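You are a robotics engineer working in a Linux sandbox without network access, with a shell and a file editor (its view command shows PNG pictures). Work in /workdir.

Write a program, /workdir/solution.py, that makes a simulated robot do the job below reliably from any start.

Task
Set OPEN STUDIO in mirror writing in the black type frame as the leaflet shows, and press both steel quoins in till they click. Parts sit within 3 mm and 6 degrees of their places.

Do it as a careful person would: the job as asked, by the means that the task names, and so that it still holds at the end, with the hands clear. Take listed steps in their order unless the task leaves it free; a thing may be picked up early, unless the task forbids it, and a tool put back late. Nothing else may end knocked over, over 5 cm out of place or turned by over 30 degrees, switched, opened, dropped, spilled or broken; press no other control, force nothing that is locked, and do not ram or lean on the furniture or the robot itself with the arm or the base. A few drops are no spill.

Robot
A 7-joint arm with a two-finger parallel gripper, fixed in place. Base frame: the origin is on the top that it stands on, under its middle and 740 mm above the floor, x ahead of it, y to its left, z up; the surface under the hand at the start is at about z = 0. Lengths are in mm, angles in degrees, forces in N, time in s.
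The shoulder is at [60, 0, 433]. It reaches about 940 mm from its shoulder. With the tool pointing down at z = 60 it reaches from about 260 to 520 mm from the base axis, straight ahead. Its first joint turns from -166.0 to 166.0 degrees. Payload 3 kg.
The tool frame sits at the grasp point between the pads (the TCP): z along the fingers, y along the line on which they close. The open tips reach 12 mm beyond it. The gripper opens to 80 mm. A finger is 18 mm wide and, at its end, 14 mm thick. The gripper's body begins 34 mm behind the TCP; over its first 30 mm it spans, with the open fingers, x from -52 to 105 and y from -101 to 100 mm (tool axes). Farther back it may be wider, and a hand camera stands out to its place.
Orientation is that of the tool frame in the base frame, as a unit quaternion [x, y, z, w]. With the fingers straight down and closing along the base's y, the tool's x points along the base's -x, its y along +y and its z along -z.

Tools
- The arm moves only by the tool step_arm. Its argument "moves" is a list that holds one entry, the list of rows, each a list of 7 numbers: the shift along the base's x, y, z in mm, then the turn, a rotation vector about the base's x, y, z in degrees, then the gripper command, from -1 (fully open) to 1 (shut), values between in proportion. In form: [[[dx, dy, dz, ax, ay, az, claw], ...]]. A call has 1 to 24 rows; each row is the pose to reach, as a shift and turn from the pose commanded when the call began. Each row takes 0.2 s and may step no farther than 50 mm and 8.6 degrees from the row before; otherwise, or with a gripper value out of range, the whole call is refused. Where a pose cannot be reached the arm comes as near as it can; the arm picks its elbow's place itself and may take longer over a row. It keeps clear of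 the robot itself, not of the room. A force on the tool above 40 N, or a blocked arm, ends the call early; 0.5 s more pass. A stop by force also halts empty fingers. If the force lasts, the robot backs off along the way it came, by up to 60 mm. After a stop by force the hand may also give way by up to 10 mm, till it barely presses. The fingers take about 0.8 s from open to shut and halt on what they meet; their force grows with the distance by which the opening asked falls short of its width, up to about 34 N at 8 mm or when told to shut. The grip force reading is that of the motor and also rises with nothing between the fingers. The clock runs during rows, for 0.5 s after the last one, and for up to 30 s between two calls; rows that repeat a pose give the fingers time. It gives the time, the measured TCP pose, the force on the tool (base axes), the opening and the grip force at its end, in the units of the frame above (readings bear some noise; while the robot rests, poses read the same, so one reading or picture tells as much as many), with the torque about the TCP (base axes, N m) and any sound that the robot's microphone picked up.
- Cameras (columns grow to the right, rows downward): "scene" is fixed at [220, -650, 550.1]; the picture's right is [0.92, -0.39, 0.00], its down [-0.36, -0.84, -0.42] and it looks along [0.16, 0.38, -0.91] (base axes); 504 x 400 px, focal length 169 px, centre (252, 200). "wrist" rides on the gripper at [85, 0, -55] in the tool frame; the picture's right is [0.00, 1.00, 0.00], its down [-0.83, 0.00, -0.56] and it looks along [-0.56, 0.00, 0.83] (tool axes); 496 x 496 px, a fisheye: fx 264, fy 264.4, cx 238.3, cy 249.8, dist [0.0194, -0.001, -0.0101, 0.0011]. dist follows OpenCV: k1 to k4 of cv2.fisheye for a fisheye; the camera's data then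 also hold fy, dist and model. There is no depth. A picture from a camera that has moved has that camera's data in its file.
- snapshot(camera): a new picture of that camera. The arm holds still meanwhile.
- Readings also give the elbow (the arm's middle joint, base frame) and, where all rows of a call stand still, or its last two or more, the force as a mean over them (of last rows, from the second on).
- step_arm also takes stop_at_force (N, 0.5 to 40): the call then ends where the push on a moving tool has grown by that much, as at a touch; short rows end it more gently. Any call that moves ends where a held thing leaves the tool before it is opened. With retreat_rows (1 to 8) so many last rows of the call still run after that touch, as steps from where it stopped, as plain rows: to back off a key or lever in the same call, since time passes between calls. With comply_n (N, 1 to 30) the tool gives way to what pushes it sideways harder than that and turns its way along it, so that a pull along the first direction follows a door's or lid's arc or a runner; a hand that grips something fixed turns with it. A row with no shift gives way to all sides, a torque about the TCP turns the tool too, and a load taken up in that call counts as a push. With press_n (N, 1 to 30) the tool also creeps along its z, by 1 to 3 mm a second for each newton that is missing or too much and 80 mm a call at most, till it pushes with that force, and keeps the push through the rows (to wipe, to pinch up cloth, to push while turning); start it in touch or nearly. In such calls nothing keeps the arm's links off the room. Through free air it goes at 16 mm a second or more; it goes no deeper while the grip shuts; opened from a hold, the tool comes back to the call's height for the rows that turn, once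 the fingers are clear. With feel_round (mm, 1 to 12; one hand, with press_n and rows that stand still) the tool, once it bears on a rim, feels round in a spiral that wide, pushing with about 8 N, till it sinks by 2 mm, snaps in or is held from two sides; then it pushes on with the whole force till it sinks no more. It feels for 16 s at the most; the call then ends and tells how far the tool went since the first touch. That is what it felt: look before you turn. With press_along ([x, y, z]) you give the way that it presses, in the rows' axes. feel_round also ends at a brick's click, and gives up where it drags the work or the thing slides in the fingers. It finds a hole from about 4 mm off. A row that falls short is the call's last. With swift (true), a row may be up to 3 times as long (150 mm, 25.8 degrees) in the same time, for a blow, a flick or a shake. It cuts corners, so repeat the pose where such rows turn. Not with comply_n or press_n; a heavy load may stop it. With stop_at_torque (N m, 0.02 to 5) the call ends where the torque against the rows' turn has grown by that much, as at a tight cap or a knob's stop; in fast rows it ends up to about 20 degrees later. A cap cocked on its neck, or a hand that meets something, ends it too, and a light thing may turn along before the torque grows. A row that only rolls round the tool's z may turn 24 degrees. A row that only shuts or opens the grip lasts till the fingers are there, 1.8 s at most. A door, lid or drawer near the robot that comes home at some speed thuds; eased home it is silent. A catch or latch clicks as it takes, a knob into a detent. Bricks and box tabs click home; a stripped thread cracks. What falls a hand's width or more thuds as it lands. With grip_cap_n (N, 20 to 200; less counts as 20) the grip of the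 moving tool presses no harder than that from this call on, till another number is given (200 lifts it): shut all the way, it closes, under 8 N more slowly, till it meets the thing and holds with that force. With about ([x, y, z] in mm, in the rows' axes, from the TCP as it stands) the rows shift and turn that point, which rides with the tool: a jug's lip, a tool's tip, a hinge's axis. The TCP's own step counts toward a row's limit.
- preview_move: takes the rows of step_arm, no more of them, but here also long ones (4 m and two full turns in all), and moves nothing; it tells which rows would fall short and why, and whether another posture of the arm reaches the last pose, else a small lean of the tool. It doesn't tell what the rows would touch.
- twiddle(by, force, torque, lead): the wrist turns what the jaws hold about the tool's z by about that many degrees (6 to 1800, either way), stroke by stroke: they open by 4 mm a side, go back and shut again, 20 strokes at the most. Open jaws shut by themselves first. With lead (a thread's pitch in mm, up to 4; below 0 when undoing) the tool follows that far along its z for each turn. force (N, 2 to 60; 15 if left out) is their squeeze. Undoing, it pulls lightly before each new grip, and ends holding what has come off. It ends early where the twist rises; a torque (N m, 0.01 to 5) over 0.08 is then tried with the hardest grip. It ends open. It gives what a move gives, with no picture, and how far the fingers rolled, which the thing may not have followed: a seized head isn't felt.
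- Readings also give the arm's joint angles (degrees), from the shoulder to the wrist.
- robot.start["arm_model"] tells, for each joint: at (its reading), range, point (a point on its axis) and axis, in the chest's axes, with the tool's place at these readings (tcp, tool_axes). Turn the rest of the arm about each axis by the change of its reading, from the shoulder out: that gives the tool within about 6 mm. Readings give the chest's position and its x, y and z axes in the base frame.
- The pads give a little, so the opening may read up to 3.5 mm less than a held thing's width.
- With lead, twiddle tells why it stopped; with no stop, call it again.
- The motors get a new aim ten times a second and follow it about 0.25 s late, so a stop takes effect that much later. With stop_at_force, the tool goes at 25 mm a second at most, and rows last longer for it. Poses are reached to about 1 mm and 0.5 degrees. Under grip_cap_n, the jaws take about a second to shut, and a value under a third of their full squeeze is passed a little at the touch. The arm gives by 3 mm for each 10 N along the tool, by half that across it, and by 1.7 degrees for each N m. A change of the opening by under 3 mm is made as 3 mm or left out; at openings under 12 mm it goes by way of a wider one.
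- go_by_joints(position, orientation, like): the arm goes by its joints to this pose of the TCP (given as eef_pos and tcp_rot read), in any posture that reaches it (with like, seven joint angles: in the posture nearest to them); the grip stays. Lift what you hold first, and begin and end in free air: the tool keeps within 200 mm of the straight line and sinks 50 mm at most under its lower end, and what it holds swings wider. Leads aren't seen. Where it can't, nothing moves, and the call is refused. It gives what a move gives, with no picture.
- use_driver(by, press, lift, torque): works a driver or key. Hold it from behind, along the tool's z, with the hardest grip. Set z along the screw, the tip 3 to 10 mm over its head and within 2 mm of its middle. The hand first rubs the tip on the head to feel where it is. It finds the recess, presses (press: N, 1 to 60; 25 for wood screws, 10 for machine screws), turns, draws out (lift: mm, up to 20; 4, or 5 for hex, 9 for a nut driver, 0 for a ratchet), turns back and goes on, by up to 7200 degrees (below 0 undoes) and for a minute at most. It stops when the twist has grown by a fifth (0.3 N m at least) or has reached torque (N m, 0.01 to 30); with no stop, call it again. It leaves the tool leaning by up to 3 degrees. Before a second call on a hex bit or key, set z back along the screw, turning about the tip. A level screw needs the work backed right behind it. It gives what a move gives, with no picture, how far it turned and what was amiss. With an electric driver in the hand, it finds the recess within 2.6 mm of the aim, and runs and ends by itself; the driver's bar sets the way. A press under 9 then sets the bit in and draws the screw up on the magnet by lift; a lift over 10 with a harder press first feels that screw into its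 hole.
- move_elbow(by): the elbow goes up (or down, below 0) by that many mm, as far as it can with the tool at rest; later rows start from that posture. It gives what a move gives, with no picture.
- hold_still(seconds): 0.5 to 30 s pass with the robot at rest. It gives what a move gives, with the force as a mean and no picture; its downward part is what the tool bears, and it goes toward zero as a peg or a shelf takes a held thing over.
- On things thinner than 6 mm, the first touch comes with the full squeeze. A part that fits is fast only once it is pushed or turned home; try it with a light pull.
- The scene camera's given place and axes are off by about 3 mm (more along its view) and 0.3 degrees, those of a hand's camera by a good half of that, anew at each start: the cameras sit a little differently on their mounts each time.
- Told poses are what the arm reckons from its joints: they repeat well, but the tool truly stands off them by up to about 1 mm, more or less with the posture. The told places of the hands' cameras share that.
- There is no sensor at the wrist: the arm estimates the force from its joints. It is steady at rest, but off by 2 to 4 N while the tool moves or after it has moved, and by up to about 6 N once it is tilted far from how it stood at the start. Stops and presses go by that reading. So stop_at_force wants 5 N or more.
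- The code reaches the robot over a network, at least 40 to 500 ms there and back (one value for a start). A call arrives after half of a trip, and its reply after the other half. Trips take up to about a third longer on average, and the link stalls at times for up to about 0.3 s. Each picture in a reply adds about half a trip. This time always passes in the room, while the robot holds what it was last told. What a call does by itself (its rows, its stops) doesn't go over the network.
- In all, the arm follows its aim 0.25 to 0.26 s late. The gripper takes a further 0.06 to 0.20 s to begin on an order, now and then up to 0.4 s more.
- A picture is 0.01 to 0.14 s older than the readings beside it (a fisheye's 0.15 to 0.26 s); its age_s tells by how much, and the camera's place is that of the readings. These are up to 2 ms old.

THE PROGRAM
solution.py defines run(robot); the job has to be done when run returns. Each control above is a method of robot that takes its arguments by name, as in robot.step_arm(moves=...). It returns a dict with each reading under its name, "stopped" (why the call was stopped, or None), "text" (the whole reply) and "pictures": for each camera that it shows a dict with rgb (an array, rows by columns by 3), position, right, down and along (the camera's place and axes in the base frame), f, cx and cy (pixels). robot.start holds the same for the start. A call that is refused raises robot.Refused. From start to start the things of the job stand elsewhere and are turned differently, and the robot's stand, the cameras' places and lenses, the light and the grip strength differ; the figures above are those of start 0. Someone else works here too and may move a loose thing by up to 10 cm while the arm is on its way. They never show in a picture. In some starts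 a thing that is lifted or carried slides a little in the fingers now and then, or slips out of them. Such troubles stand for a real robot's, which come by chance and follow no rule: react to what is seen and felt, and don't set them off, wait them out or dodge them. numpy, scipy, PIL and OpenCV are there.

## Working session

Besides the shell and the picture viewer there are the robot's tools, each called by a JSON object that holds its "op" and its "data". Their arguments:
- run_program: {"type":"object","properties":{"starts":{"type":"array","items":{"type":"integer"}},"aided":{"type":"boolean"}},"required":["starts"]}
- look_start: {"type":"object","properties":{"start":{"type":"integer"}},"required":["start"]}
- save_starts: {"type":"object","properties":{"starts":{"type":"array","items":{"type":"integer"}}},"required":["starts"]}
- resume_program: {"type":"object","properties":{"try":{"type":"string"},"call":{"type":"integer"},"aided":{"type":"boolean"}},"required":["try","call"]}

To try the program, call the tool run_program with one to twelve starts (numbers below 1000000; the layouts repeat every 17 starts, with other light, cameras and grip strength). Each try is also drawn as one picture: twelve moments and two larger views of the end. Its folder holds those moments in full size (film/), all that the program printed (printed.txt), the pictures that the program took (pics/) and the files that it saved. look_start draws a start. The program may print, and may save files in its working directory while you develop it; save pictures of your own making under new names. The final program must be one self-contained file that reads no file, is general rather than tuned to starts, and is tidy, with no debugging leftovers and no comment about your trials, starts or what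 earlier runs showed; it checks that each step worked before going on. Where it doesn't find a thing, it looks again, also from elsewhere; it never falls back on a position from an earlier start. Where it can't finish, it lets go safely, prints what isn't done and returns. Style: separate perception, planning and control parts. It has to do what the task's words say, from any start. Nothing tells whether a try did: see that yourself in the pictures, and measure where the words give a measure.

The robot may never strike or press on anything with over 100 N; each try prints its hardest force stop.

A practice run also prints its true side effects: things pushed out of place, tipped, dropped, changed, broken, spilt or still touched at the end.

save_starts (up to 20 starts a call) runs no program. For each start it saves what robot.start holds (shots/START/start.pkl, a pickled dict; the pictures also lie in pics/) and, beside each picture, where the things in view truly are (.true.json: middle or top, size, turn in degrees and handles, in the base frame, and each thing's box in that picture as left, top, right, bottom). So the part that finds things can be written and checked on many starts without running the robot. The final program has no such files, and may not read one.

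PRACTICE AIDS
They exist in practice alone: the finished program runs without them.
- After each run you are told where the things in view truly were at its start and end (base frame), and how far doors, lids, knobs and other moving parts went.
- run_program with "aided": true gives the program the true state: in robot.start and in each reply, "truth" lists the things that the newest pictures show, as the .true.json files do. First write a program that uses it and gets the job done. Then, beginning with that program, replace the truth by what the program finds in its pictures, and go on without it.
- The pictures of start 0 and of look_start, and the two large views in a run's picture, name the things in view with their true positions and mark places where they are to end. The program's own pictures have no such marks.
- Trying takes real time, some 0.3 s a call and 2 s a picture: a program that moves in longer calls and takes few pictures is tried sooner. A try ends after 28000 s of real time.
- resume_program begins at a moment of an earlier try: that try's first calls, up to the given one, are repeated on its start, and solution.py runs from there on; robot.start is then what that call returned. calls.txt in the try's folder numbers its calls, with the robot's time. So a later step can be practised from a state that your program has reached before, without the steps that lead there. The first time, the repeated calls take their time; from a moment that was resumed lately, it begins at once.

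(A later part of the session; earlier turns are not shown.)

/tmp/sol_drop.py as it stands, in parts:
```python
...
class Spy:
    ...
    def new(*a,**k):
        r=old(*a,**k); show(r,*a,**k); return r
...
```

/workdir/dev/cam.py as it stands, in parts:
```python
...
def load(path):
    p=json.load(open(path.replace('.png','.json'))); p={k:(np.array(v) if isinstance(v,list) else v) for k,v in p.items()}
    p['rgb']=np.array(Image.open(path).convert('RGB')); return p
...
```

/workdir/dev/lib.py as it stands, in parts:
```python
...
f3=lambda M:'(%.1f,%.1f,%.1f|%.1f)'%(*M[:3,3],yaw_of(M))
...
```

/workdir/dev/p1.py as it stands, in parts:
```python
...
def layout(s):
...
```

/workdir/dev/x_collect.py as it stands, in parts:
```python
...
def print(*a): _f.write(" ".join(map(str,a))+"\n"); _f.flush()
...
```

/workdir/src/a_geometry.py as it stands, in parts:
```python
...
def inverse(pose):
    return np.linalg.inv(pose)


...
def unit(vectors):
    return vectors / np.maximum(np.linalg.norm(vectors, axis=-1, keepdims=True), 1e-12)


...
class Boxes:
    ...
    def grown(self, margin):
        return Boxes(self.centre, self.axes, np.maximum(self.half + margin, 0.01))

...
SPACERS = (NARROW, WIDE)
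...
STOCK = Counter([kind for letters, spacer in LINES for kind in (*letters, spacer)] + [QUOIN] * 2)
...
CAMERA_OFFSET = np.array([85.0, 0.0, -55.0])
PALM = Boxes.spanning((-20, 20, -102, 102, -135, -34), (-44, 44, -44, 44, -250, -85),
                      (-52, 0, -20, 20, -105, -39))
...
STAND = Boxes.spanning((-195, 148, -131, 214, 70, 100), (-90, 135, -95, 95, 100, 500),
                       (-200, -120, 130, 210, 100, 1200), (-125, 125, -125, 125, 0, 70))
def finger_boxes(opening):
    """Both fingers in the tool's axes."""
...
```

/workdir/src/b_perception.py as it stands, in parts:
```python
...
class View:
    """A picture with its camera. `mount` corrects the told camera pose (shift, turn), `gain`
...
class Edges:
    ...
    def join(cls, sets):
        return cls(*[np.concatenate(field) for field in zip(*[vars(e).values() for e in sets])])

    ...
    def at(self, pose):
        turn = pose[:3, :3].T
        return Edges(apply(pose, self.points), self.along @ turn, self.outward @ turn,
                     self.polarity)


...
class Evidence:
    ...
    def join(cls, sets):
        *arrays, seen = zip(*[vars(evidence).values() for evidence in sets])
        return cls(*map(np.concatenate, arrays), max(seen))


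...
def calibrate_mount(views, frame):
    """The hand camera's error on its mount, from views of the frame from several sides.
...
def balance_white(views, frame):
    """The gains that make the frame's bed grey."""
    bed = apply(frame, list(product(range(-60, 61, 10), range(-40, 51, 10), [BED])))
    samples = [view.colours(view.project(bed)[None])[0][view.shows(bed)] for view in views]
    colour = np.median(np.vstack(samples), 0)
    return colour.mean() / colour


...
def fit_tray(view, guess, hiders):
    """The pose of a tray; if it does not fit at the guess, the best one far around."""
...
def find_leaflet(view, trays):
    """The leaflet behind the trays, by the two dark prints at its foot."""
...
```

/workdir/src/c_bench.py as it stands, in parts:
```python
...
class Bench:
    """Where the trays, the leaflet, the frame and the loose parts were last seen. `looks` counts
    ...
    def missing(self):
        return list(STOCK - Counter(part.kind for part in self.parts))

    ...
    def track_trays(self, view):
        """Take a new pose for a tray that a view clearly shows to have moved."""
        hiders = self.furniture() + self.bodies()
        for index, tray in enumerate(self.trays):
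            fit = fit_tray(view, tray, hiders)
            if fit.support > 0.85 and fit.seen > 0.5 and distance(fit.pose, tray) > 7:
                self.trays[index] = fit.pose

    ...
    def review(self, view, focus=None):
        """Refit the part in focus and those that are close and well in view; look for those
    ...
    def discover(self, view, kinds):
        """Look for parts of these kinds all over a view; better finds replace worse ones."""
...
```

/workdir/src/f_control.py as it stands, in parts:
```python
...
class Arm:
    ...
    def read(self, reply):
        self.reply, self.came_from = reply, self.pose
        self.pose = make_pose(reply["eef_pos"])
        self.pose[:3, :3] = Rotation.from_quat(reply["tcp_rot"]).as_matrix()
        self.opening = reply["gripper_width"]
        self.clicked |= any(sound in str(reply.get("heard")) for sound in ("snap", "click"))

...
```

{"op": "run_program", "data": {"starts": [368,369,371,372,374,375,376,378,380,382,383,384]}}

```text
start 368: the program ran to its end; ended at 954 s after 381 calls; force stops 0; side effects: none; picture: runs/056_start368/film.png
truly, at the start (base frame, mm): type frame middle [274.0, 198.0, 9.0], turned 60.0 degrees; leaf block middle [138.0, 308.0, 17.0], turned -45.0 degrees; letter o block middle [81.0, 364.0, 17.0], turned -46.0 degrees; letter p block middle [25.0, 308.0, 17.0], turned -49.0 degrees; letter e block middle [194.0, 364.0, 17.0], turned -41.0 degrees; letter n block middle [138.0, 421.0, 17.0], turned -50.0 degrees; leaf block middle [332.0, -7.0, 17.0], turned -45.0 degrees; letter s block middle [81.0, 251.0, 17.0], turned -41.0 degrees; letter t block middle [25.0, 421.0, 17.0], turned -49.0 degrees; letter u block middle [313.0, -113.0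, 12.0], turned -71.0 degrees; letter d block middle [81.0, 477.0, 17.0], turned -44.0 degrees; letter i block middle [-38.0, 339.0, 17.0], turned 24.0 degrees; letter o block middle [459.0, -108.0, 17.0], turned 69.0 degrees; narrow spacer bar middle [424.0, -7.0, 13.0], turned -45.0 degrees; wide spacer bar middle [460.0, 28.0, 13.0], turned -45.0 degrees; spring quoin middle [460.0, 106.0, 14.0], turned -45.0 degrees
truly, at the end (base frame, mm): type frame middle [274.0, 198.0, 9.0], turned 60.0 degrees; leaf block middle [277.0, 271.0, 15.0], turned -111.0 degrees; letter o block middle [81.0, 364.0, 17.0], turned -46.0 degrees; letter p block middle [25.0, 308.0, 17.0], turned -49.0 degrees; letter e block middle [194.0, 364.0, 17.0], turned -41.0 degrees; letter n block middle [138.0, 421.0, 17.0], turned -50.0 degrees; leaf block middle [332.0, -7.0, 17.0], turned -45.0 degrees; letter s block middle [81.0, 251.0, 17.0], turned -41.0 degrees; letter t block middle [25.0, 421.0, 17.0], turned -49.0 degrees; letter u block middle [313.0, -113.0, 12.0], turned -71.0 degrees; letter d block middle [81.0, 477.0, 17.0], turned -44.0 degrees; letter i block middle [-38.0, 339.0, 17.0], turned 24.0 degrees; letter o block middle [459.0, -108.0, 17.0], turned 69.0 degrees; narrow spacer bar middle [424.0, -7.0, 13.0], turned -45.0 degrees; wide spacer bar middle [460.0, 28.0, 13.0], turned -45.0 degrees; spring quoin middle [460.0, 106.0, 14.0], turned -45.0 degrees
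Trying again, as the leaf part slipped out.
Trying again, as the leaf part cannot be reached.
Trying again, as the leaf part cannot be reached.
Trying again, as the leaf part cannot be reached.
Trying again, as the leaf part cannot be reached.
Trying again, as the leaf part cannot be reached.
Trying again, as the leaf part cannot be reached.
Trying again, as the leaf part cannot be reached.
Trying again, as the leaf part cannot be reached.
Trying again, as the leaf part cannot be reached.
Trying again, as the leaf part cannot be reached.
Trying again, as the leaf part cannot be reached.
Trying again, as the leaf part cannot be reached.
Trying again, as the leaf part cannot be reached.
Trying again, as the leaf part cannot be reached.
Stopped: the leaf part could not be set.
Not done: leaf, O, P, E, N, leaf, narrow spacer, S, T, U, D, I, O, wide spacer, quoin, quoin

start 369: the program ran to its end; ended at 885 s after 586 calls; force stops 0; side effects: none; picture: runs/056_start369/film.png
truly, at the start (base frame, mm): type frame middle [458.0, -45.0, 9.0], turned 35.0 degrees; leaf block middle [357.0, 93.0, 17.0], turned -49.0 degrees; letter o block middle [304.0, 153.0, 17.0], turned -50.0 degrees; letter p block middle [255.0, 77.0, 17.0], turned -74.0 degrees; letter e block middle [417.0, 145.0, 17.0], turned -45.0 degrees; letter n block middle [364.0, 205.0, 17.0], turned -54.0 degrees; leaf block middle [530.0, -220.0, 17.0], turned -48.0 degrees; letter s block middle [297.0, 40.0, 17.0], turned -45.0 degrees; letter t block middle [251.0, 213.0, 17.0], turned -53.0 degrees; letter u block middle [554.0, -370.0, 12.0], turned -125.0 degrees; letter d block middle [311.0, 266.0, 17.0], turned -48.0 degrees; letter i block middle [200.0,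 169.0, 17.0], turned -77.0 degrees; letter o block middle [639.0, -340.0, 17.0], turned -132.0 degrees; narrow spacer bar middle [622.0, -225.0, 13.0], turned -48.0 degrees; wide spacer bar middle [660.0, -192.0, 13.0], turned -48.0 degrees; spring quoin middle [664.0, -114.0, 14.0], turned -48.0 degrees
truly, at the end (base frame, mm): type frame middle [458.0, -44.0, 9.0], turned 35.0 degrees; leaf block middle [486.0, 35.0, 15.0], turned -145.0 degrees; letter o block middle [464.0, 19.0, 15.0], turned -145.0 degrees; letter p block middle [440.0, 2.0, 15.0], turned 35.0 degrees; letter e block middle [421.0, -11.0, 15.0], turned 35.0 degrees; letter n block middle [398.0, -27.0, 15.0], turned 35.0 degrees; leaf block middle [375.0, -44.0, 15.0], turned 35.0 degrees; letter s block middle [515.0, -11.0, 15.0], turned 35.0 degrees; letter t block middle [494.0, -26.0, 15.0], turned 35.0 degrees; letter u block middle [473.0, -41.0, 15.0], turned 35.0 degrees; letter d block middle [448.0, -58.0, 15.0], turned 35.0 degrees; letter i block middle [430.0, -71.0, 15.0], turned -145.0 degrees; letter o block middle [411.0, -85.0, 15.0], turned -145.0 degrees; narrow spacer bar middle [445.0, -27.0, 11.0], turned 35.0 degrees; wide spacer bar middle [479.0, -72.0, 11.0], turned 35.0 degrees; spring quoin middle [522.0, -68.0, 12.0], turned 35.0 degrees
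Trying again, as the U part was not where it had been.
Trying again, as the quoin part met something in the frame.
OPEN STUDIO is set and both quoins have clicked.

start 371: the program ran to its end; ended at 1027 s after 561 calls; force stops 0; side effects: none; picture: runs/056_start371/film.png
truly, at the start (base frame, mm): type frame middle [99.0, 534.0, 9.0], turned 44.0 degrees; leaf block middle [-25.0, 421.0, 17.0], turned 45.0 degrees; letter o block middle [-81.0, 364.0, 17.0], turned 44.0 degrees; letter p block middle [-6.0, 317.0, 17.0], turned 0.0 degrees; letter e block middle [-81.0, 477.0, 17.0], turned 49.0 degrees; letter n block middle [-138.0, 421.0, 17.0], turned 40.0 degrees; leaf block middle [290.0, 615.0, 17.0], turned 45.0 degrees; letter s block middle [32.0, 364.0, 17.0], turned 49.0 degrees; letter t block middle [-138.0, 308.0, 17.0], turned 41.0 degrees; letter u block middle [423.0, 629.0, 12.0], turned -67.0 degrees; letter d block middle [-194.0, 364.0, 17.0], turned 46.0 degrees; letter i block middle [-81.0, 251.0, 17.0], turned 40.0 degrees; letter o block middle [404.0, 730.0, 17.0], turned 163.0 degrees; narrow spacer bar middle [290.0, 707.0, 13.0], turned 45.0 degrees; wide spacer bar middle [255.0, 742.0, 13.0], turned 45.0 degrees; spring quoin middle [177.0, 742.0, 14.0], turned 45.0 degrees
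truly, at the end (base frame, mm): type frame middle [97.0, 534.0, 9.0], turned 43.0 degrees; leaf block middle [114.0, 617.0, 15.0], turned 43.0 degrees; letter o block middle [94.0, 598.0, 15.0], turned 43.0 degrees; letter p block middle [73.0, 578.0, 15.0], turned 43.0 degrees; letter e block middle [56.0, 562.0, 15.0], turned 43.0 degrees; letter n block middle [36.0, 543.0, 15.0], turned 43.0 degrees; leaf block middle [16.0, 523.0, 15.0], turned 43.0 degrees; letter s block middle [149.0, 576.0, 15.0], turned 43.0 degrees; letter t block middle [131.0, 558.0, 15.0], turned 43.0 degrees; letter u block middle [112.0, 540.0, 15.0], turned 43.0 degrees; letter d block middle [90.0, 519.0, 15.0], turned 44.0 degrees; letter i block middle [74.0, 504.0, 15.0], turned 43.0 degrees; letter o block middle [57.0, 488.0, 15.0], turned -136.0 degrees; narrow spacer bar middle [82.0, 549.0, 11.0], turned 43.0 degrees; wide spacer bar middle [121.0, 509.0, 11.0], turned 44.0 degrees; spring quoin middle [164.0, 520.0, 12.0], turned 43.0 degrees
OPEN STUDIO is set and both quoins have clicked.

start 372: the program ran to its end; ended at 862 s after 522 calls; force stops 0; side effects: none; picture: runs/056_start372/film.png
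truly, at the start (base frame, mm): type frame middle [330.0, -83.0, 9.0], turned -88.0 degrees; leaf block middle [315.0, 120.0, 17.0], turned -90.0 degrees; letter o block middle [315.0, 200.0, 17.0], turned -91.0 degrees; letter p block middle [242.0, 234.0, 17.0], turned -79.0 degrees; letter e block middle [395.0, 120.0, 17.0], turned -86.0 degrees; letter n block middle [395.0, 200.0, 17.0], turned -95.0 degrees; leaf block middle [230.0, -240.0, 17.0], turned -90.0 degrees; letter s block middle [235.0, 120.0, 17.0], turned -86.0 degrees; letter t block middle [315.0, 280.0, 17.0], turned -94.0 degrees; letter u block middle [149.0, -314.0, 12.0], turned 75.0 degrees; letter d block middle [395.0, 280.0, 17.0], turned -89.0 degrees; letter i block middle [253.0, 184.0, 17.0], turned 131.0 degrees; letter o block middle [252.0, -422.0, 17.0], turned -158.0 degrees; narrow spacer bar middle [295.0, -305.0, 13.0], turned -90.0 degrees; wide spacer bar middle [345.0, -305.0, 13.0], turned -90.0 degrees; spring quoin middle [400.0, -250.0, 14.0], turned -90.0 degrees
truly, at the end (base frame, mm): type frame middle [331.0, -84.0, 9.0], turned -88.0 degrees; leaf block middle [382.0, -150.0, 15.0], turned -88.0 degrees; letter o block middle [381.0, -123.0, 15.0], turned -88.0 degrees; letter p block middle [380.0, -94.0, 15.0], turned -88.0 degrees; letter e block middle [379.0, -71.0, 15.0], turned -88.0 degrees; letter n block middle [378.0, -43.0, 15.0], turned -88.0 degrees; leaf block middle [376.0, -14.0, 15.0], turned -88.0 degrees; letter s block middle [328.0, -150.0, 15.0], turned -88.0 degrees; letter t block middle [327.0, -124.0, 15.0], turned -88.0 degrees; letter u block middle [326.0, -98.0, 15.0], turned -88.0 degrees; letter d block middle [324.0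, -68.0, 15.0], turned -88.0 degrees; letter i block middle [324.0, -46.0, 15.0], turned 92.0 degrees; letter o block middle [323.0, -23.0, 15.0], turned -88.0 degrees; narrow spacer bar middle [352.0, -83.0, 11.0], turned -88.0 degrees; wide spacer bar middle [296.0, -84.0, 11.0], turned -88.0 degrees; spring quoin middle [276.0, -125.0, 12.0], turned -88.0 degrees
OPEN STUDIO is set and both quoins have clicked.

start 374: the program ran to its end; ended at 859 s after 554 calls; force stops 0; side effects: none; picture: runs/056_start374/film.png
truly, at the start (base frame, mm): type frame middle [311.0, -456.0, 9.0], turned -89.0 degrees; leaf block middle [321.0, -280.0, 17.0], turned -90.0 degrees; letter o block middle [321.0, -200.0, 17.0], turned -91.0 degrees; letter p block middle [241.0, -201.0, 17.0], turned -94.0 degrees; letter e block middle [401.0, -280.0, 17.0], turned -86.0 degrees; letter n block middle [401.0, -200.0, 17.0], turned -95.0 degrees; leaf block middle [230.0, -640.0, 17.0], turned -90.0 degrees; letter s block middle [241.0, -281.0, 17.0], turned -86.0 degrees; letter t block middle [321.0, -120.0, 17.0], turned -94.0 degrees; letter u block middle [105.0, -710.0, 12.0], turned 114.0 degrees; letter d block middle [401.0, -120.0, 17.0], turned -89.0 degrees; letter i block middle [165.0, -210.0, 12.0], turned 157.0 degrees; letter o block middle [230.0, -760.0, 17.0], turned -91.0 degrees; narrow spacer bar middle [295.0, -705.0, 13.0], turned -90.0 degrees; wide spacer bar middle [345.0, -705.0, 13.0], turned -90.0 degrees; spring quoin middle [400.0, -650.0, 14.0], turned -90.0 degrees
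truly, at the end (base frame, mm): type frame middle [312.0, -457.0, 9.0], turned -89.0 degrees; leaf block middle [361.0, -525.0, 15.0], turned -89.0 degrees; letter o block middle [360.0, -498.0, 15.0], turned -89.0 degrees; letter p block middle [360.0, -469.0, 15.0], turned -89.0 degrees; letter e block middle [359.0, -445.0, 15.0], turned -89.0 degrees; letter n block middle [359.0, -418.0, 15.0], turned -89.0 degrees; leaf block middle [358.0, -389.0, 15.0], turned -89.0 degrees; letter s block middle [307.0, -523.0, 15.0], turned -89.0 degrees; letter t block middle [306.0, -498.0, 15.0], turned -89.0 degrees; letter u block middle [306.0, -471.0, 15.0], turned -89.0 degrees; letter d block middle [305.0, -441.0, 15.0], turned -89.0 degrees; letter i block middle [305.0, -419.0, 15.0], turned 91.0 degrees; letter o block middle [304.0, -395.0, 15.0], turned -89.0 degrees; narrow spacer bar middle [333.0, -457.0, 11.0], turned -89.0 degrees; wide spacer bar middle [277.0, -458.0, 11.0], turned -89.0 degrees; spring quoin middle [256.0, -497.0, 12.0], turned -89.0 degrees
Trying again, as the E part was not where it had been.
OPEN STUDIO is set and both quoins have clicked.

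start 375: the program ran to its end; ended at 802 s after 523 calls; force stops 0; side effects: none; picture: runs/056_start375/film.png
truly, at the start (base frame, mm): type frame middle [457.0, 306.0, 9.0], turned 61.0 degrees; leaf block middle [280.0, 315.0, 17.0], turned 0.0 degrees; letter o block middle [200.0, 315.0, 17.0], turned -1.0 degrees; letter p block middle [200.0, 235.0, 17.0], turned -4.0 degrees; letter e block middle [280.0, 395.0, 17.0], turned 4.0 degrees; letter n block middle [200.0, 395.0, 17.0], turned -5.0 degrees; leaf block middle [643.0, 233.0, 17.0], turned 1.0 degrees; letter s block middle [280.0, 235.0, 17.0], turned 4.0 degrees; letter t block middle [120.0, 315.0, 17.0], turned -4.0 degrees; letter u block middle [703.0, 234.0, 17.0], turned 2.0 degrees; letter d block middle [120.0, 395.0, 17.0], turned 1.0 degrees; letter i block middle [96.0, 254.0, 17.0], turned 55.0 degrees; letter o block middle [743.0, 142.0, 12.0], turned 101.0 degrees; narrow spacer bar middle [706.0, 299.0, 13.0], turned 1.0 degrees; wide spacer bar middle [705.0, 349.0, 13.0], turned 1.0 degrees; spring quoin middle [649.0, 403.0, 14.0], turned 1.0 degrees
truly, at the end (base frame, mm): type frame middle [458.0, 306.0, 9.0], turned 61.0 degrees; leaf block middle [448.0, 390.0, 15.0], turned 61.0 degrees; letter o block middle [435.0, 366.0, 15.0], turned 61.0 degrees; letter p block middle [422.0, 340.0, 15.0], turned 61.0 degrees; letter e block middle [410.0, 320.0, 15.0], turned 61.0 degrees; letter n block middle [397.0, 295.0, 15.0], turned 61.0 degrees; leaf block middle [383.0, 270.0, 15.0], turned 61.0 degrees; letter s block middle [495.0, 362.0, 15.0], turned 61.0 degrees; letter t block middle [482.0, 339.0, 15.0], turned 61.0 degrees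; letter u block middle [470.0, 316.0, 15.0], turned 61.0 degrees; letter d block middle [455.0, 290.0, 15.0], turned 61.0 degrees; letter i block middle [445.0, 270.0, 15.0], turned -119.0 degrees; letter o block middle [434.0, 249.0, 15.0], turned 61.0 degrees; narrow spacer bar middle [440.0, 317.0, 11.0], turned 61.0 degrees; wide spacer bar middle [488.0, 289.0, 11.0], turned 61.0 degrees; spring quoin middle [526.0, 314.0, 12.0], turned 61.0 degrees
OPEN STUDIO is set and both quoins have clicked.

start 376: the program ran to its end; ended at 821 s after 529 calls; force stops 0; side effects: none; picture: runs/056_start376/film.png
truly, at the start (base frame, mm): type frame middle [449.0, 274.0, 9.0], turned 97.0 degrees; leaf block middle [289.0, 322.0, 17.0], turned -3.0 degrees; letter o block middle [209.0, 326.0, 17.0], turned -4.0 degrees; letter p block middle [206.0, 246.0, 17.0], turned -6.0 degrees; letter e block middle [292.0, 402.0, 17.0], turned 1.0 degrees; letter n block middle [212.0, 406.0, 17.0], turned -7.0 degrees; leaf block middle [640.0, 221.0, 17.0], turned 2.0 degrees; letter s block middle [286.0, 243.0, 17.0], turned 2.0 degrees; letter t block middle [129.0, 329.0, 17.0], turned -7.0 degrees; letter u block middle [813.0, 248.0, 17.0], turned 43.0 degrees; letter d block middle [133.0, 409.0, 17.0], turned -1.0 degrees; letter i block middle [148.0, 260.0, 17.0], turned 144.0 degrees; letter o block middle [725.0, 127.0, 12.0], turned 70.0 degrees; narrow spacer bar middle [703.0, 288.0, 13.0], turned 2.0 degrees; wide spacer bar middle [701.0, 338.0, 13.0], turned 2.0 degrees; spring quoin middle [644.0, 391.0, 14.0], turned 2.0 degrees
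truly, at the end (base frame, mm): type frame middle [449.0, 274.0, 9.0], turned 97.0 degrees; leaf block middle [393.0, 337.0, 15.0], turned -83.0 degrees; letter o block middle [396.0, 310.0, 15.0], turned -83.0 degrees; letter p block middle [400.0, 281.0, 15.0], turned 97.0 degrees; letter e block middle [402.0, 257.0, 15.0], turned 97.0 degrees; letter n block middle [406.0, 230.0, 15.0], turned 97.0 degrees; leaf block middle [409.0, 202.0, 15.0], turned 97.0 degrees; letter s block middle [447.0, 341.0, 15.0], turned 97.0 degrees; letter t block middle [450.0, 315.0, 15.0], turned 97.0 degrees; letter u block middle [453.0, 289.0, 15.0], turned 97.0 degrees; letter d block middle [457.0, 259.0, 15.0], turned 97.0 degrees; letter i block middle [459.0, 237.0, 15.0], turned 97.0 degrees; letter o block middle [462.0, 214.0, 15.0], turned 97.0 degrees; narrow spacer bar middle [428.0, 272.0, 11.0], turned 97.0 degrees; wide spacer bar middle [484.0, 278.0, 11.0], turned -83.0 degrees; spring quoin middle [500.0, 320.0, 12.0], turned -83.0 degrees
OPEN STUDIO is set and both quoins have clicked.

start 378: the program ran to its end; ended at 894 s after 574 calls; force stops 0; side effects: none; picture: runs/056_start378/film.png
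truly, at the start (base frame, mm): type frame middle [338.0, -458.0, 9.0], turned 166.0 degrees; leaf block middle [315.0, -280.0, 17.0], turned -90.0 degrees; letter o block middle [315.0, -200.0, 17.0], turned -91.0 degrees; letter p block middle [235.0, -200.0, 17.0], turned -94.0 degrees; letter e block middle [395.0, -280.0, 17.0], turned -86.0 degrees; letter n block middle [395.0, -200.0, 17.0], turned -95.0 degrees; leaf block middle [230.0, -640.0, 17.0], turned -90.0 degrees; letter s block middle [235.0, -280.0, 17.0], turned -86.0 degrees; letter t block middle [315.0, -120.0, 17.0], turned -94.0 degrees; letter u block middle [221.0, -741.0, 17.0], turned 82.0 degrees; letter d block middle [395.0, -120.0, 17.0], turned -89.0 degrees; letter i block middle [224.0, -151.0, 17.0], turned 178.0 degrees; letter o block middle [69.0, -723.0, 12.0], turned 174.0 degrees; narrow spacer bar middle [295.0, -705.0, 13.0], turned -90.0 degrees; wide spacer bar middle [345.0, -705.0, 13.0], turned -90.0 degrees; spring quoin middle [400.0, -650.0, 14.0], turned -90.0 degrees
truly, at the end (base frame, mm): type frame middle [338.0, -458.0, 9.0], turned 165.0 degrees; leaf block middle [259.0, -487.0, 15.0], turned 165.0 degrees; letter o block middle [286.0, -494.0, 15.0], turned 165.0 degrees; letter p block middle [314.0, -501.0, 15.0], turned 165.0 degrees; letter e block middle [336.0, -507.0, 15.0], turned 165.0 degrees; letter n block middle [363.0, -514.0, 15.0], turned 165.0 degrees; leaf block middle [391.0, -521.0, 15.0], turned -15.0 degrees; letter s block middle [275.0, -435.0, 15.0], turned 165.0 degrees; letter t block middle [300.0, -442.0, 15.0], turned 165.0 degrees; letter u block middle [326.0, -449.0, 15.0], turned 165.0 degrees; letter d block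 middle [355.0, -456.0, 15.0], turned 165.0 degrees; letter i block middle [376.0, -462.0, 15.0], turned 165.0 degrees; letter o block middle [399.0, -468.0, 15.0], turned 165.0 degrees; narrow spacer bar middle [332.0, -478.0, 11.0], turned -15.0 degrees; wide spacer bar middle [347.0, -424.0, 11.0], turned -15.0 degrees; spring quoin middle [314.0, -393.0, 12.0], turned -15.0 degrees
Trying again, as the D part slipped out.
OPEN STUDIO is set and both quoins have clicked.

start 380: the program ran to its end; ended at 1081 s after 583 calls; force stops 0; side effects: none; picture: runs/056_start380/film.png
truly, at the start (base frame, mm): type frame middle [473.0, 308.0, 9.0], turned -79.0 degrees; leaf block middle [289.0, 330.0, 17.0], turned 3.0 degrees; letter o block middle [209.0, 325.0, 17.0], turned 2.0 degrees; letter p block middle [178.0, 265.0, 17.0], turned -15.0 degrees; letter e block middle [285.0, 409.0, 17.0], turned 7.0 degrees; letter n block middle [205.0, 405.0, 17.0], turned -2.0 degrees; leaf block middle [640.0, 230.0, 17.0], turned 0.0 degrees; letter s block middle [293.0, 250.0, 17.0], turned 7.0 degrees; letter t block middle [129.0, 321.0, 17.0], turned -1.0 degrees; letter u block middle [700.0, 230.0, 17.0], turned 1.0 degrees; letter d block middle [125.0, 401.0, 17.0], turned 4.0 degrees; letter i block middle [108.0, 233.0, 17.0], turned -81.0 degrees; letter o block middle [728.0, 120.0, 12.0], turned 72.0 degrees; narrow spacer bar middle [705.0, 295.0, 13.0], turned 0.0 degrees; wide spacer bar middle [705.0, 345.0, 13.0], turned 0.0 degrees; spring quoin middle [650.0, 400.0, 14.0], turned 0.0 degrees
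truly, at the end (base frame, mm): type frame middle [473.0, 308.0, 9.0], turned -79.0 degrees; leaf block middle [533.0, 249.0, 15.0], turned -79.0 degrees; letter o block middle [527.0, 276.0, 15.0], turned -79.0 degrees; letter p block middle [522.0, 304.0, 15.0], turned -79.0 degrees; letter e block middle [518.0, 328.0, 15.0], turned -79.0 degrees; letter n block middle [513.0, 355.0, 15.0], turned -79.0 degrees; leaf block middle [507.0, 383.0, 15.0], turned 101.0 degrees; letter s block middle [479.0, 242.0, 15.0], turned -79.0 degrees; letter t block middle [474.0, 267.0, 15.0], turned -79.0 degrees; letter u block middle [469.0, 293.0, 15.0], turned -79.0 degrees; letter d block middle [464.0, 322.0, 15.0], turned -79.0 degrees; letter i block middle [460.0, 344.0, 15.0], turned -79.0 degrees; letter o block middle [455.0, 367.0, 15.0], turned 101.0 degrees; narrow spacer bar middle [493.0, 311.0, 11.0], turned 101.0 degrees; wide spacer bar middle [438.0, 301.0, 11.0], turned 101.0 degrees; spring quoin middle [424.0, 259.0, 12.0], turned -79.0 degrees
OPEN STUDIO is set and both quoins have clicked.

start 382: the program ran to its end; ended at 1529 s after 746 calls; force stops 0; side effects: none; picture: runs/056_start382/film.png
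truly, at the start (base frame, mm): type frame middle [333.0, -152.0, 9.0], turned -87.0 degrees; leaf block middle [316.0, 12.0, 17.0], turned -94.0 degrees; letter o block middle [322.0, 92.0, 17.0], turned -95.0 degrees; letter p block middle [231.0, 120.0, 17.0], turned 75.0 degrees; letter e block middle [396.0, 6.0, 17.0], turned -90.0 degrees; letter n block middle [402.0, 86.0, 17.0], turned -99.0 degrees; leaf block middle [230.0, -340.0, 17.0], turned -90.0 degrees; letter s block middle [237.0, 17.0, 17.0], turned -90.0 degrees; letter t block middle [328.0, 171.0, 17.0], turned -98.0 degrees; letter u block middle [104.0, -406.0, 12.0], turned -141.0 degrees; letter d block middle [408.0, 166.0, 17.0], turned -93.0 degrees; letter i block middle [271.0, 178.0, 17.0], turned -87.0 degrees; letter o block middle [254.0, -523.0, 17.0], turned -51.0 degrees; narrow spacer bar middle [295.0, -405.0, 13.0], turned -90.0 degrees; wide spacer bar middle [345.0, -405.0, 13.0], turned -90.0 degrees; spring quoin middle [400.0, -350.0, 14.0], turned -90.0 degrees
truly, at the end (base frame, mm): type frame middle [333.0, -152.0, 9.0], turned -87.0 degrees; leaf block middle [385.0, -218.0, 15.0], turned -87.0 degrees; letter o block middle [383.0, -191.0, 15.0], turned -87.0 degrees; letter p block middle [382.0, -162.0, 15.0], turned -87.0 degrees; letter e block middle [380.0, -139.0, 15.0], turned -87.0 degrees; letter n block middle [379.0, -111.0, 15.0], turned -87.0 degrees; leaf block middle [377.0, -83.0, 15.0], turned -87.0 degrees; letter s block middle [330.0, -218.0, 15.0], turned -87.0 degrees; letter t block middle [316.0, -334.0, 17.0], turned -91.0 degrees; letter u block middle [104.0, -406.0, 12.0], turned -141.0 degrees; letter d block middle [408.0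, 166.0, 17.0], turned -93.0 degrees; letter i block middle [271.0, 178.0, 17.0], turned -87.0 degrees; letter o block middle [254.0, -523.0, 17.0], turned -51.0 degrees; narrow spacer bar middle [354.0, -152.0, 11.0], turned -87.0 degrees; wide spacer bar middle [345.0, -406.0, 13.0], turned -90.0 degrees; spring quoin middle [400.0, -350.0, 14.0], turned -90.0 degrees
Trying again, as the N part cannot be reached.
Trying again, as the N part cannot be reached.
Trying again, as the N part cannot be reached.
Trying again, as the N part cannot be reached.
Trying again, as the fingers met something beside the S part.
Trying again, as the T part slipped out.
Trying again, as the fingers met something beside the T part.
Trying again, as the fingers met something beside the T part.
Trying again, as the fingers met something beside the T part.
Trying again, as the fingers met something beside the T part.
Trying again, as the fingers met something beside the T part.
Trying again, as the fingers met something beside the T part.
Trying again, as the fingers met something beside the T part.
Trying again, as the fingers met something beside the T part.
Trying again, as the fingers met something beside the T part.
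Trying again, as the fingers met something beside the T part.
Trying again, as the fingers met something beside the T part.
Trying again, as the fingers met something beside the T part.
Trying again, as the fingers met something beside the T part.
Trying again, as the fingers met something beside the T part.
Trying again, as the fingers met something beside the T part.
Trying again, as the fingers met something beside the T part.
Trying again, as the fingers met something beside the T part.
Trying again, as the fingers met something beside the T part.
Trying again, as the fingers met something beside the T part.
Trying again, as the fingers met something beside the T part.
Trying again, as the fingers met something beside the T part.
Trying again, as the fingers met something beside the T part.
Trying again, as the fingers met something beside the T part.
Trying again, as the fingers met something beside the T part.
Trying again, as the fingers met something beside the T part.
Trying again, as the fingers met something beside the T part.
Stopped: the T part could not be set.
Not done: T, U, D, I, O, wide spacer, quoin, quoin

start 383: the program ran to its end; ended at 887 s after 552 calls; force stops 0; side effects: none; picture: runs/056_start383/film.png
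truly, at the start (base frame, mm): type frame middle [451.0, -36.0, 9.0], turned 49.0 degrees; leaf block middle [350.0, 96.0, 17.0], turned -45.0 degrees; letter o block middle [293.0, 152.0, 17.0], turned -46.0 degrees; letter p block middle [244.0, 83.0, 17.0], turned 176.0 degrees; letter e block middle [407.0, 152.0, 17.0], turned -41.0 degrees; letter n block middle [350.0, 209.0, 17.0], turned -50.0 degrees; leaf block middle [545.0, -219.0, 17.0], turned -45.0 degrees; letter s block middle [293.0, 39.0, 17.0], turned -41.0 degrees; letter t block middle [237.0, 209.0, 17.0], turned -49.0 degrees; letter u block middle [526.0, -339.0, 12.0], turned 21.0 degrees; letter d block middle [293.0, 265.0, 17.0], turned -44.0 degrees; letter i block middle [211.0, 140.0, 17.0], turned 26.0 degrees; letter o block middle [660.0, -307.0, 17.0], turned -97.0 degrees; narrow spacer bar middle [636.0, -219.0, 13.0], turned -45.0 degrees; wide spacer bar middle [672.0, -184.0, 13.0], turned -45.0 degrees; spring quoin middle [672.0, -106.0, 14.0], turned -45.0 degrees
truly, at the end (base frame, mm): type frame middle [450.0, -36.0, 9.0], turned 49.0 degrees; leaf block middle [459.0, 48.0, 15.0], turned -131.0 degrees; letter o block middle [441.0, 27.0, 15.0], turned -131.0 degrees; letter p block middle [422.0, 5.0, 15.0], turned 49.0 degrees; letter e block middle [407.0, -13.0, 15.0], turned 49.0 degrees; letter n block middle [389.0, -34.0, 15.0], turned 49.0 degrees; leaf block middle [370.0, -56.0, 15.0], turned 49.0 degrees; letter s block middle [498.0, 11.0, 15.0], turned 49.0 degrees; letter t block middle [481.0, -9.0, 15.0], turned 49.0 degrees; letter u block middle [464.0, -29.0, 15.0], turned 49.0 degrees; letter d block middle [445.0, -52.0, 15.0], turned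 49.0 degrees; letter i block middle [430.0, -69.0, 15.0], turned -131.0 degrees; letter o block middle [415.0, -86.0, 15.0], turned -131.0 degrees; narrow spacer bar middle [434.0, -23.0, 11.0], turned 49.0 degrees; wide spacer bar middle [477.0, -59.0, 11.0], turned 49.0 degrees; spring quoin middle [519.0, -43.0, 12.0], turned 49.0 degrees
Trying again, as the leaf part was not where it had been.
OPEN STUDIO is set and both quoins have clicked.

start 384: the program ran to its end; ended at 823 s after 545 calls; force stops 0; side effects: none; picture: runs/056_start384/film.png
truly, at the start (base frame, mm): type frame middle [468.0, 340.0, 9.0], turned 161.0 degrees; leaf block middle [280.0, 315.0, 17.0], turned 0.0 degrees; letter o block middle [200.0, 315.0, 17.0], turned -1.0 degrees; letter p block middle [229.0, 230.0, 17.0], turned 170.0 degrees; letter e block middle [280.0, 395.0, 17.0], turned 4.0 degrees; letter n block middle [200.0, 395.0, 17.0], turned -5.0 degrees; leaf block middle [640.0, 230.0, 17.0], turned 0.0 degrees; letter s block middle [280.0, 235.0, 17.0], turned 4.0 degrees; letter t block middle [120.0, 315.0, 17.0], turned -4.0 degrees; letter u block middle [700.0, 230.0, 17.0], turned 1.0 degrees; letter d block middle [120.0, 395.0, 17.0], turned 1.0 degrees; letter i block middle [175.0, 228.0, 17.0], turned -11.0 degrees; letter o block middle [786.0, 247.0, 17.0], turned 176.0 degrees; narrow spacer bar middle [705.0, 295.0, 13.0], turned 0.0 degrees; wide spacer bar middle [705.0, 345.0, 13.0], turned 0.0 degrees; spring quoin middle [650.0, 400.0, 14.0], turned 0.0 degrees
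truly, at the end (base frame, mm): type frame middle [467.0, 340.0, 9.0], turned 161.0 degrees; leaf block middle [387.0, 316.0, 15.0], turned -19.0 degrees; letter o block middle [413.0, 308.0, 15.0], turned -19.0 degrees; letter p block middle [440.0, 298.0, 15.0], turned 161.0 degrees; letter e block middle [462.0, 291.0, 15.0], turned 161.0 degrees; letter n block middle [488.0, 282.0, 15.0], turned 161.0 degrees; leaf block middle [516.0, 273.0, 15.0], turned -19.0 degrees; letter s block middle [406.0, 367.0, 15.0], turned 161.0 degrees; letter t block middle [431.0, 358.0, 15.0], turned 161.0 degrees; letter u block middle [456.0, 350.0, 15.0], turned 161.0 degrees; letter d block middle [484.0, 340.0, 15.0], turned 161.0 degrees; letter i block middle [505.0, 333.0, 15.0], turned -19.0 degrees; letter o block middle [527.0, 326.0, 15.0], turned 161.0 degrees; narrow spacer bar middle [461.0, 320.0, 11.0], turned -19.0 degrees; wide spacer bar middle [479.0, 373.0, 11.0], turned -19.0 degrees; spring quoin middle [448.0, 406.0, 12.0], turned -19.0 degrees
Trying again, as the T part was not where it had been.
OPEN STUDIO is set and both quoins have clicked.
```

```bash
cd /workdir && python3 - <<'EOF'
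from PIL import Image, ImageDraw
import json, numpy as np, glob
P=sorted(glob.glob('runs/056_start382/pics/*_wrist.png'))
print(' '.join(p[-13:-10]+':'+','.join('%d'%v for v in json.load(open(p[:-4]+'.json'))['position']) for p in P))
print(' '.join(l.split()[0]+':'+l.split()[1] for l in open('runs/056_start382/calls.txt') if 'snapshot' in l))
EOF
```

```text
000:154,-421,304 006:238,-157,395 010:257,-111,146 016:406,-195,145 020:291,-227,145 025:374,-78,145 029:360,114,215 033:256,100,215 039:352,-399,215 043:201,-399,215 047:430,-502,215 051:270,-499,215 055:438,-22,215 059:285,-100,215 063:359,58,215 067:437,-63,215 071:286,-60,215 076:178,236,215 082:362,73,140 090:453,-35,140 093:343,-125,140 098:252,-16,140 104:418,232,215 110:410,-247,215 114:209,-244,215 119:311,-72,120 127:369,-299,112 134:369,-303,118 144:352,-304,131 149:311,7,121 156:367,-271,112 164:367,-276,119 174:351,-276,131 179:325,93,98 191:342,49,99 198:224,50,147 207:360,-92,138 215:359,-96,145 226:341,-77,130 230:391,92,125 237:356,-50,116 245:356,-54,127 254:340,-54,131 259:403,111,215 263:377,183,140 268:499,111,140 272:427,-10,140 275:305,62,140 280:377,86,215 284:305,62,140 289:500,111,140 292:427,-10,140 297:378,183,140 303:402,112,214 307:378,183,141 312:499,111,140 315:427,-10,140 318:305,61,140 323:377,86,216 327:341,107,140 332:527,178,141 335:469,49,140 341:398,236,140 345:377,183,140 351:499,111,140 354:427,-10,140 357:305,62,140 362:388,2,125 369:363,-190,117 376:363,-196,124 387:347,-197,130 392:230,-423,125 399:363,-164,117 409:362,-167,124 419:345,-168,130 424:294,-490,120 431:326,-237,112 436:326,-237,120 446:337,-236,123 451:347,16,104 462:382,5,104 469:288,55,163 480:301,77,152 488:308,-148,142 495:308,-152,149 504:291,-135,131 509:244,185,121 519:238,136,120 523:317,45,121 535:263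,-231,141 541:361,-57,140 546:225,-94,140 551:399,-194,140 555:528,179,140 560:398,236,140 563:340,106,139 566:470,49,140 571:228,-178,123 581:233,-333,141 586:315,-417,121 595:317,-249,121 603:317,-247,125 613:315,-418,126 621:315,-418,129 628:315,-418,121 637:318,-247,120 645:317,-248,129 654:317,-248,125 663:315,-419,124 671:316,-418,129 679:314,-417,121 688:318,-247,120 695:318,-248,129 703:317,-248,125 712:315,-418,125 720:314,-418,129 728:315,-418,121 737:318,-248,121 745:317,-247,129 754:317,-248,126 763:315,-418,125 771:315,-418,130 779:315,-418,121 788:317,-248,120 796:318,-248,129
5:6.9 8:11.4 13:20.7 16:25.1 20:32.5 23:35.6 26:50.6 30:68.1 33:79.3 36:91.3 39:101.5 42:113.1 45:122.9 48:134.9 51:145.7 54:156.3 58:174.5 63:191.8 70:204.1 73:208.4 77:214.4 82:250.5 87:265.2 91:270.3 95:278.4 102:290.2 109:301.8 118:316.6 122:323.1 129:335.7 136:347.1 145:362.0 150:370.4 161:388.9 167:399.3 176:415.5 183:427.2 193:443.7 197:449.5 204:460.8 211:472.3 220:486.8 224:498.7 228:507.2 233:518.4 236:522.7 239:527.0 243:560.4 247:565.0 252:573.3 255:577.6 260:586.8 264:619.3 268:627.0 273:638.2 276:642.5 279:646.8 283:680.2 287:697.8 292:706.7 295:711.0 300:719.7 304:753.4 309:764.7 312:769.0 315:773.3 319:803.6 326:815.4 333:826.8 343:842.8 348:850.2 355:862.9 365:878.1 374:892.7 379:899.9 386:911.9 391:920.0 400:934.9 405:943.0 416:962.7 423:978.4 433:989.2 441:1003.2 448:1014.9 457:1029.7 461:1036.5 471:1054.0 475:1060.2 487:1080.5 493:1089.5 497:1095.2 502:1104.4 506:1129.8 511:1140.9 514:1145.2 517:1149.5 521:1186.0 531:1203.0 536:1210.2 545:1225.8 553:1236.0 562:1252.1 570:1263.1 577:1272.7 586:1288.5 594:1299.2 602:1309.8 611:1325.8 619:1336.2 627:1346.9 636:1363.2 643:1372.4 650:1382.2 659:1398.2 667:1409.1 675:1420.1 684:1436.4 692:1446.5 700:1457.2 709:1473.6 717:1483.9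 725:1494.5 734:1510.8 742:1520.7
```

View /workdir/runs/056_start382/film.png

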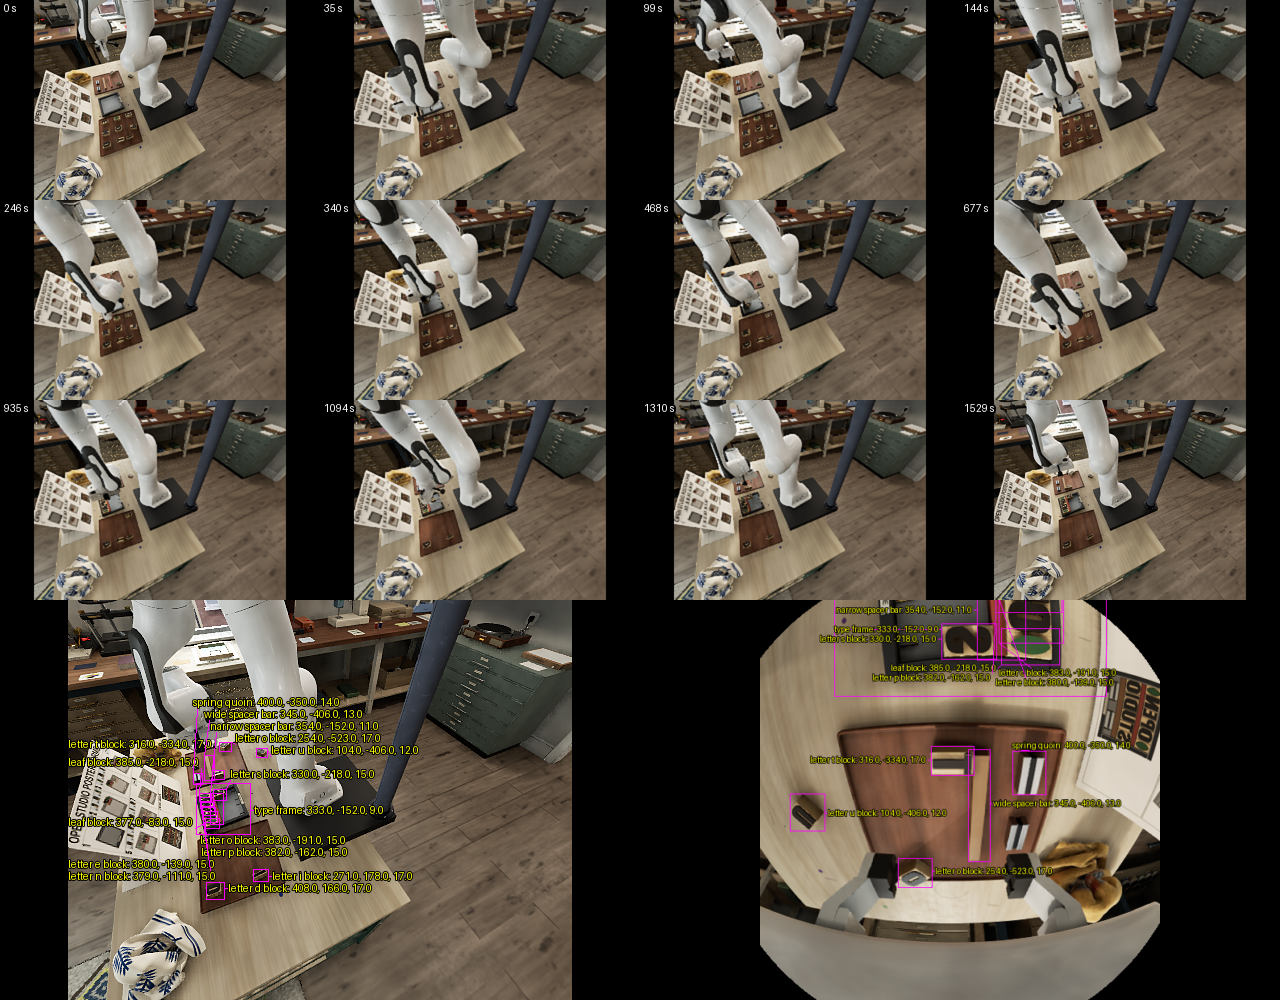

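```bash
cd /workdir && cat > dev/replay.py <<'EOF'
# helpers: replay pictures of an unaided run
exec(open('/workdir/dev/p1.py').read().split("if __name__")[0])
from PIL import Image, ImageDraw
import glob as _g
CAM=np.eye(4); CAM[:3,:3]=np.column_stack([(0,1,0),unit(np.array([-.83,0,-.56])),unit(np.array([-.56,0,.83]))]); CAM[:3,3]=CAMERA_OFFSET
def pic(run,n):
    p=f'/workdir/runs/{run}/pics/{n:03d}_wrist'; c=json.load(open(p+'.json')); c['rgb']=np.array(Image.open(p+'.png').convert('RGB')); return c
def view(run,n,mount=np.zeros(6),gain=np.ones(3),w=80):
    c=pic(run,n); cam=np.eye(4); cam[:3,:3]=np.column_stack([c[k] for k in('right','down','along')]); cam[:3,3]=c['position']
    return View(c,mount,(PALM+finger_boxes(w)).grown(1.5).at(cam@inverse(CAM)),gain)
def numbers(run): return [int(p[-13:-10]) for p in sorted(_g.glob(f'/workdir/runs/{run}/pics/*_wrist.png'))]
def setup(run,L):
    N=numbers(run); B=layout(L); v=view(run,N[1]); B.trays=[fit_tray(v,t,STAND).pose for t in B.trays]
    C=[view(run,n) for n in N[2:6]]; mount,frame,sup=calibrate_mount(C,B.frame); gain=balance_white(C,frame)
    return Bench(B.trays,find_leaflet(v,B.trays).pose,frame),mount,gain,N,B.parts
def montage(run,ns,path,size=400,cols=4):
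    M=Image.new('RGB',(cols*size,-(-len(ns)//cols)*size))
    for i,n in enumerate(ns):
        I=Image.fromarray(pic(run,n)['rgb']).resize((size,size)); ImageDraw.Draw(I).text((4,4),str(n),fill=(255,0,0)); M.paste(I,(i%cols*size,i//cols*size))
    M.save(path)
EOF
cat > /tmp/r382.py <<'EOF'
exec(open('/workdir/dev/replay.py').read())
run='056_start382'; B,mount,gain,N,true=setup(run,8); print(np.round(mount,2),gain,[f3(t) for t in B.trays])
for i,n in enumerate(N[6:18]):
    v=view(run,n,mount,gain); B.track_trays(v); B.review(v); B.discover(v,STOCK if i<4 else B.missing())
    print(n,'missing',B.missing(),[(p.kind,f3(p.pose),round(p.quality,2)) for p in B.parts if p.kind in SPACERS])
montage(run,[29,39,43,47,259,263,586,595],'/workdir/v/m382.png')
EOF
OMP_NUM_THREADS=1 python3 /tmp/r382.py | cut -c1-250; sed -n '/^def tones/,/^def likeness/p' src/b_perception.py | cut -c1-120 | head -5; sed -n '/^def darkness/,/^def likeness/p' src/b_perception.py | cut -c1-120
```

```text
[ 0.32  0.97 -1.93 -0.23  0.18  0.11] [0.98 0.98 1.04] ['(320.4,91.7,-0.0|-94.4)', '(311.5,-424.4,-0.0|-90.1)']
29 missing ['leaf', 'O', 'narrow spacer', 'U', 'wide spacer', 'quoin'] []
33 missing ['leaf', 'O', 'narrow spacer', 'U', 'wide spacer', 'quoin'] []
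39 missing ['leaf', 'U', 'wide spacer'] [('narrow spacer', '(295.5,-404.3,5.3|89.7)', 0.84)]
43 missing ['leaf', 'wide spacer'] [('narrow spacer', '(295.6,-404.8,5.3|89.8)', 0.9)]
47 missing ['leaf', 'wide spacer'] [('narrow spacer', '(295.6,-404.8,5.3|89.8)', 0.9)]
51 missing ['leaf', 'wide spacer'] [('narrow spacer', '(295.6,-404.8,5.3|89.8)', 0.9)]
55 missing ['leaf'] [('narrow spacer', '(295.6,-404.8,5.3|89.8)', 0.9), ('wide spacer', '(340.4,-37.4,0.0|175.7)', 0.59)]
59 missing ['leaf'] [('narrow spacer', '(295.6,-404.8,5.3|89.8)', 0.9), ('wide spacer', '(352.2,-26.2,5.3|175.6)', 0.69)]
63 missing ['leaf', 'wide spacer'] [('narrow spacer', '(295.6,-404.8,5.3|89.8)', 0.9)]
67 missing ['leaf', 'wide spacer'] [('narrow spacer', '(295.6,-404.8,5.3|89.8)', 0.9)]
71 missing ['leaf', 'wide spacer'] [('narrow spacer', '(295.6,-404.8,5.3|89.8)', 0.9)]
76 missing ['leaf', 'wide spacer'] [('narrow spacer', '(295.6,-404.8,5.3|89.8)', 0.9)]
def tones(rgb):
    """Logarithmic lightness, redness and yellowness."""
    red, green, blue = np.moveaxis(np.log(rgb + 4), -1, 0)
    return green, red - green, green - blue

def darkness(kind, points):
    """Where the top of a type block or a quoin is dark."""
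    return GLYPHS[kind].covers(points) if kind in TYPE else abs(points[..., 1]) < QUOIN_CORE


def top_pattern(kind):
    """Template weights for the top of a part: positive where it is light."""
    half = SIZE[kind][:2] / 2

    def paint(points):
        if kind in SPACERS:
            return band(points, half, -8, 0) - band(points, half, 1, 8)
        inside = (abs(points) < half).all(-1)
        dark = darkness(kind, points) & inside
        return (inside & ~dark) / np.sum(inside & ~dark) - dark / dark.sum()

    return paint


def likeness(view, kind, pose, hiders):
```

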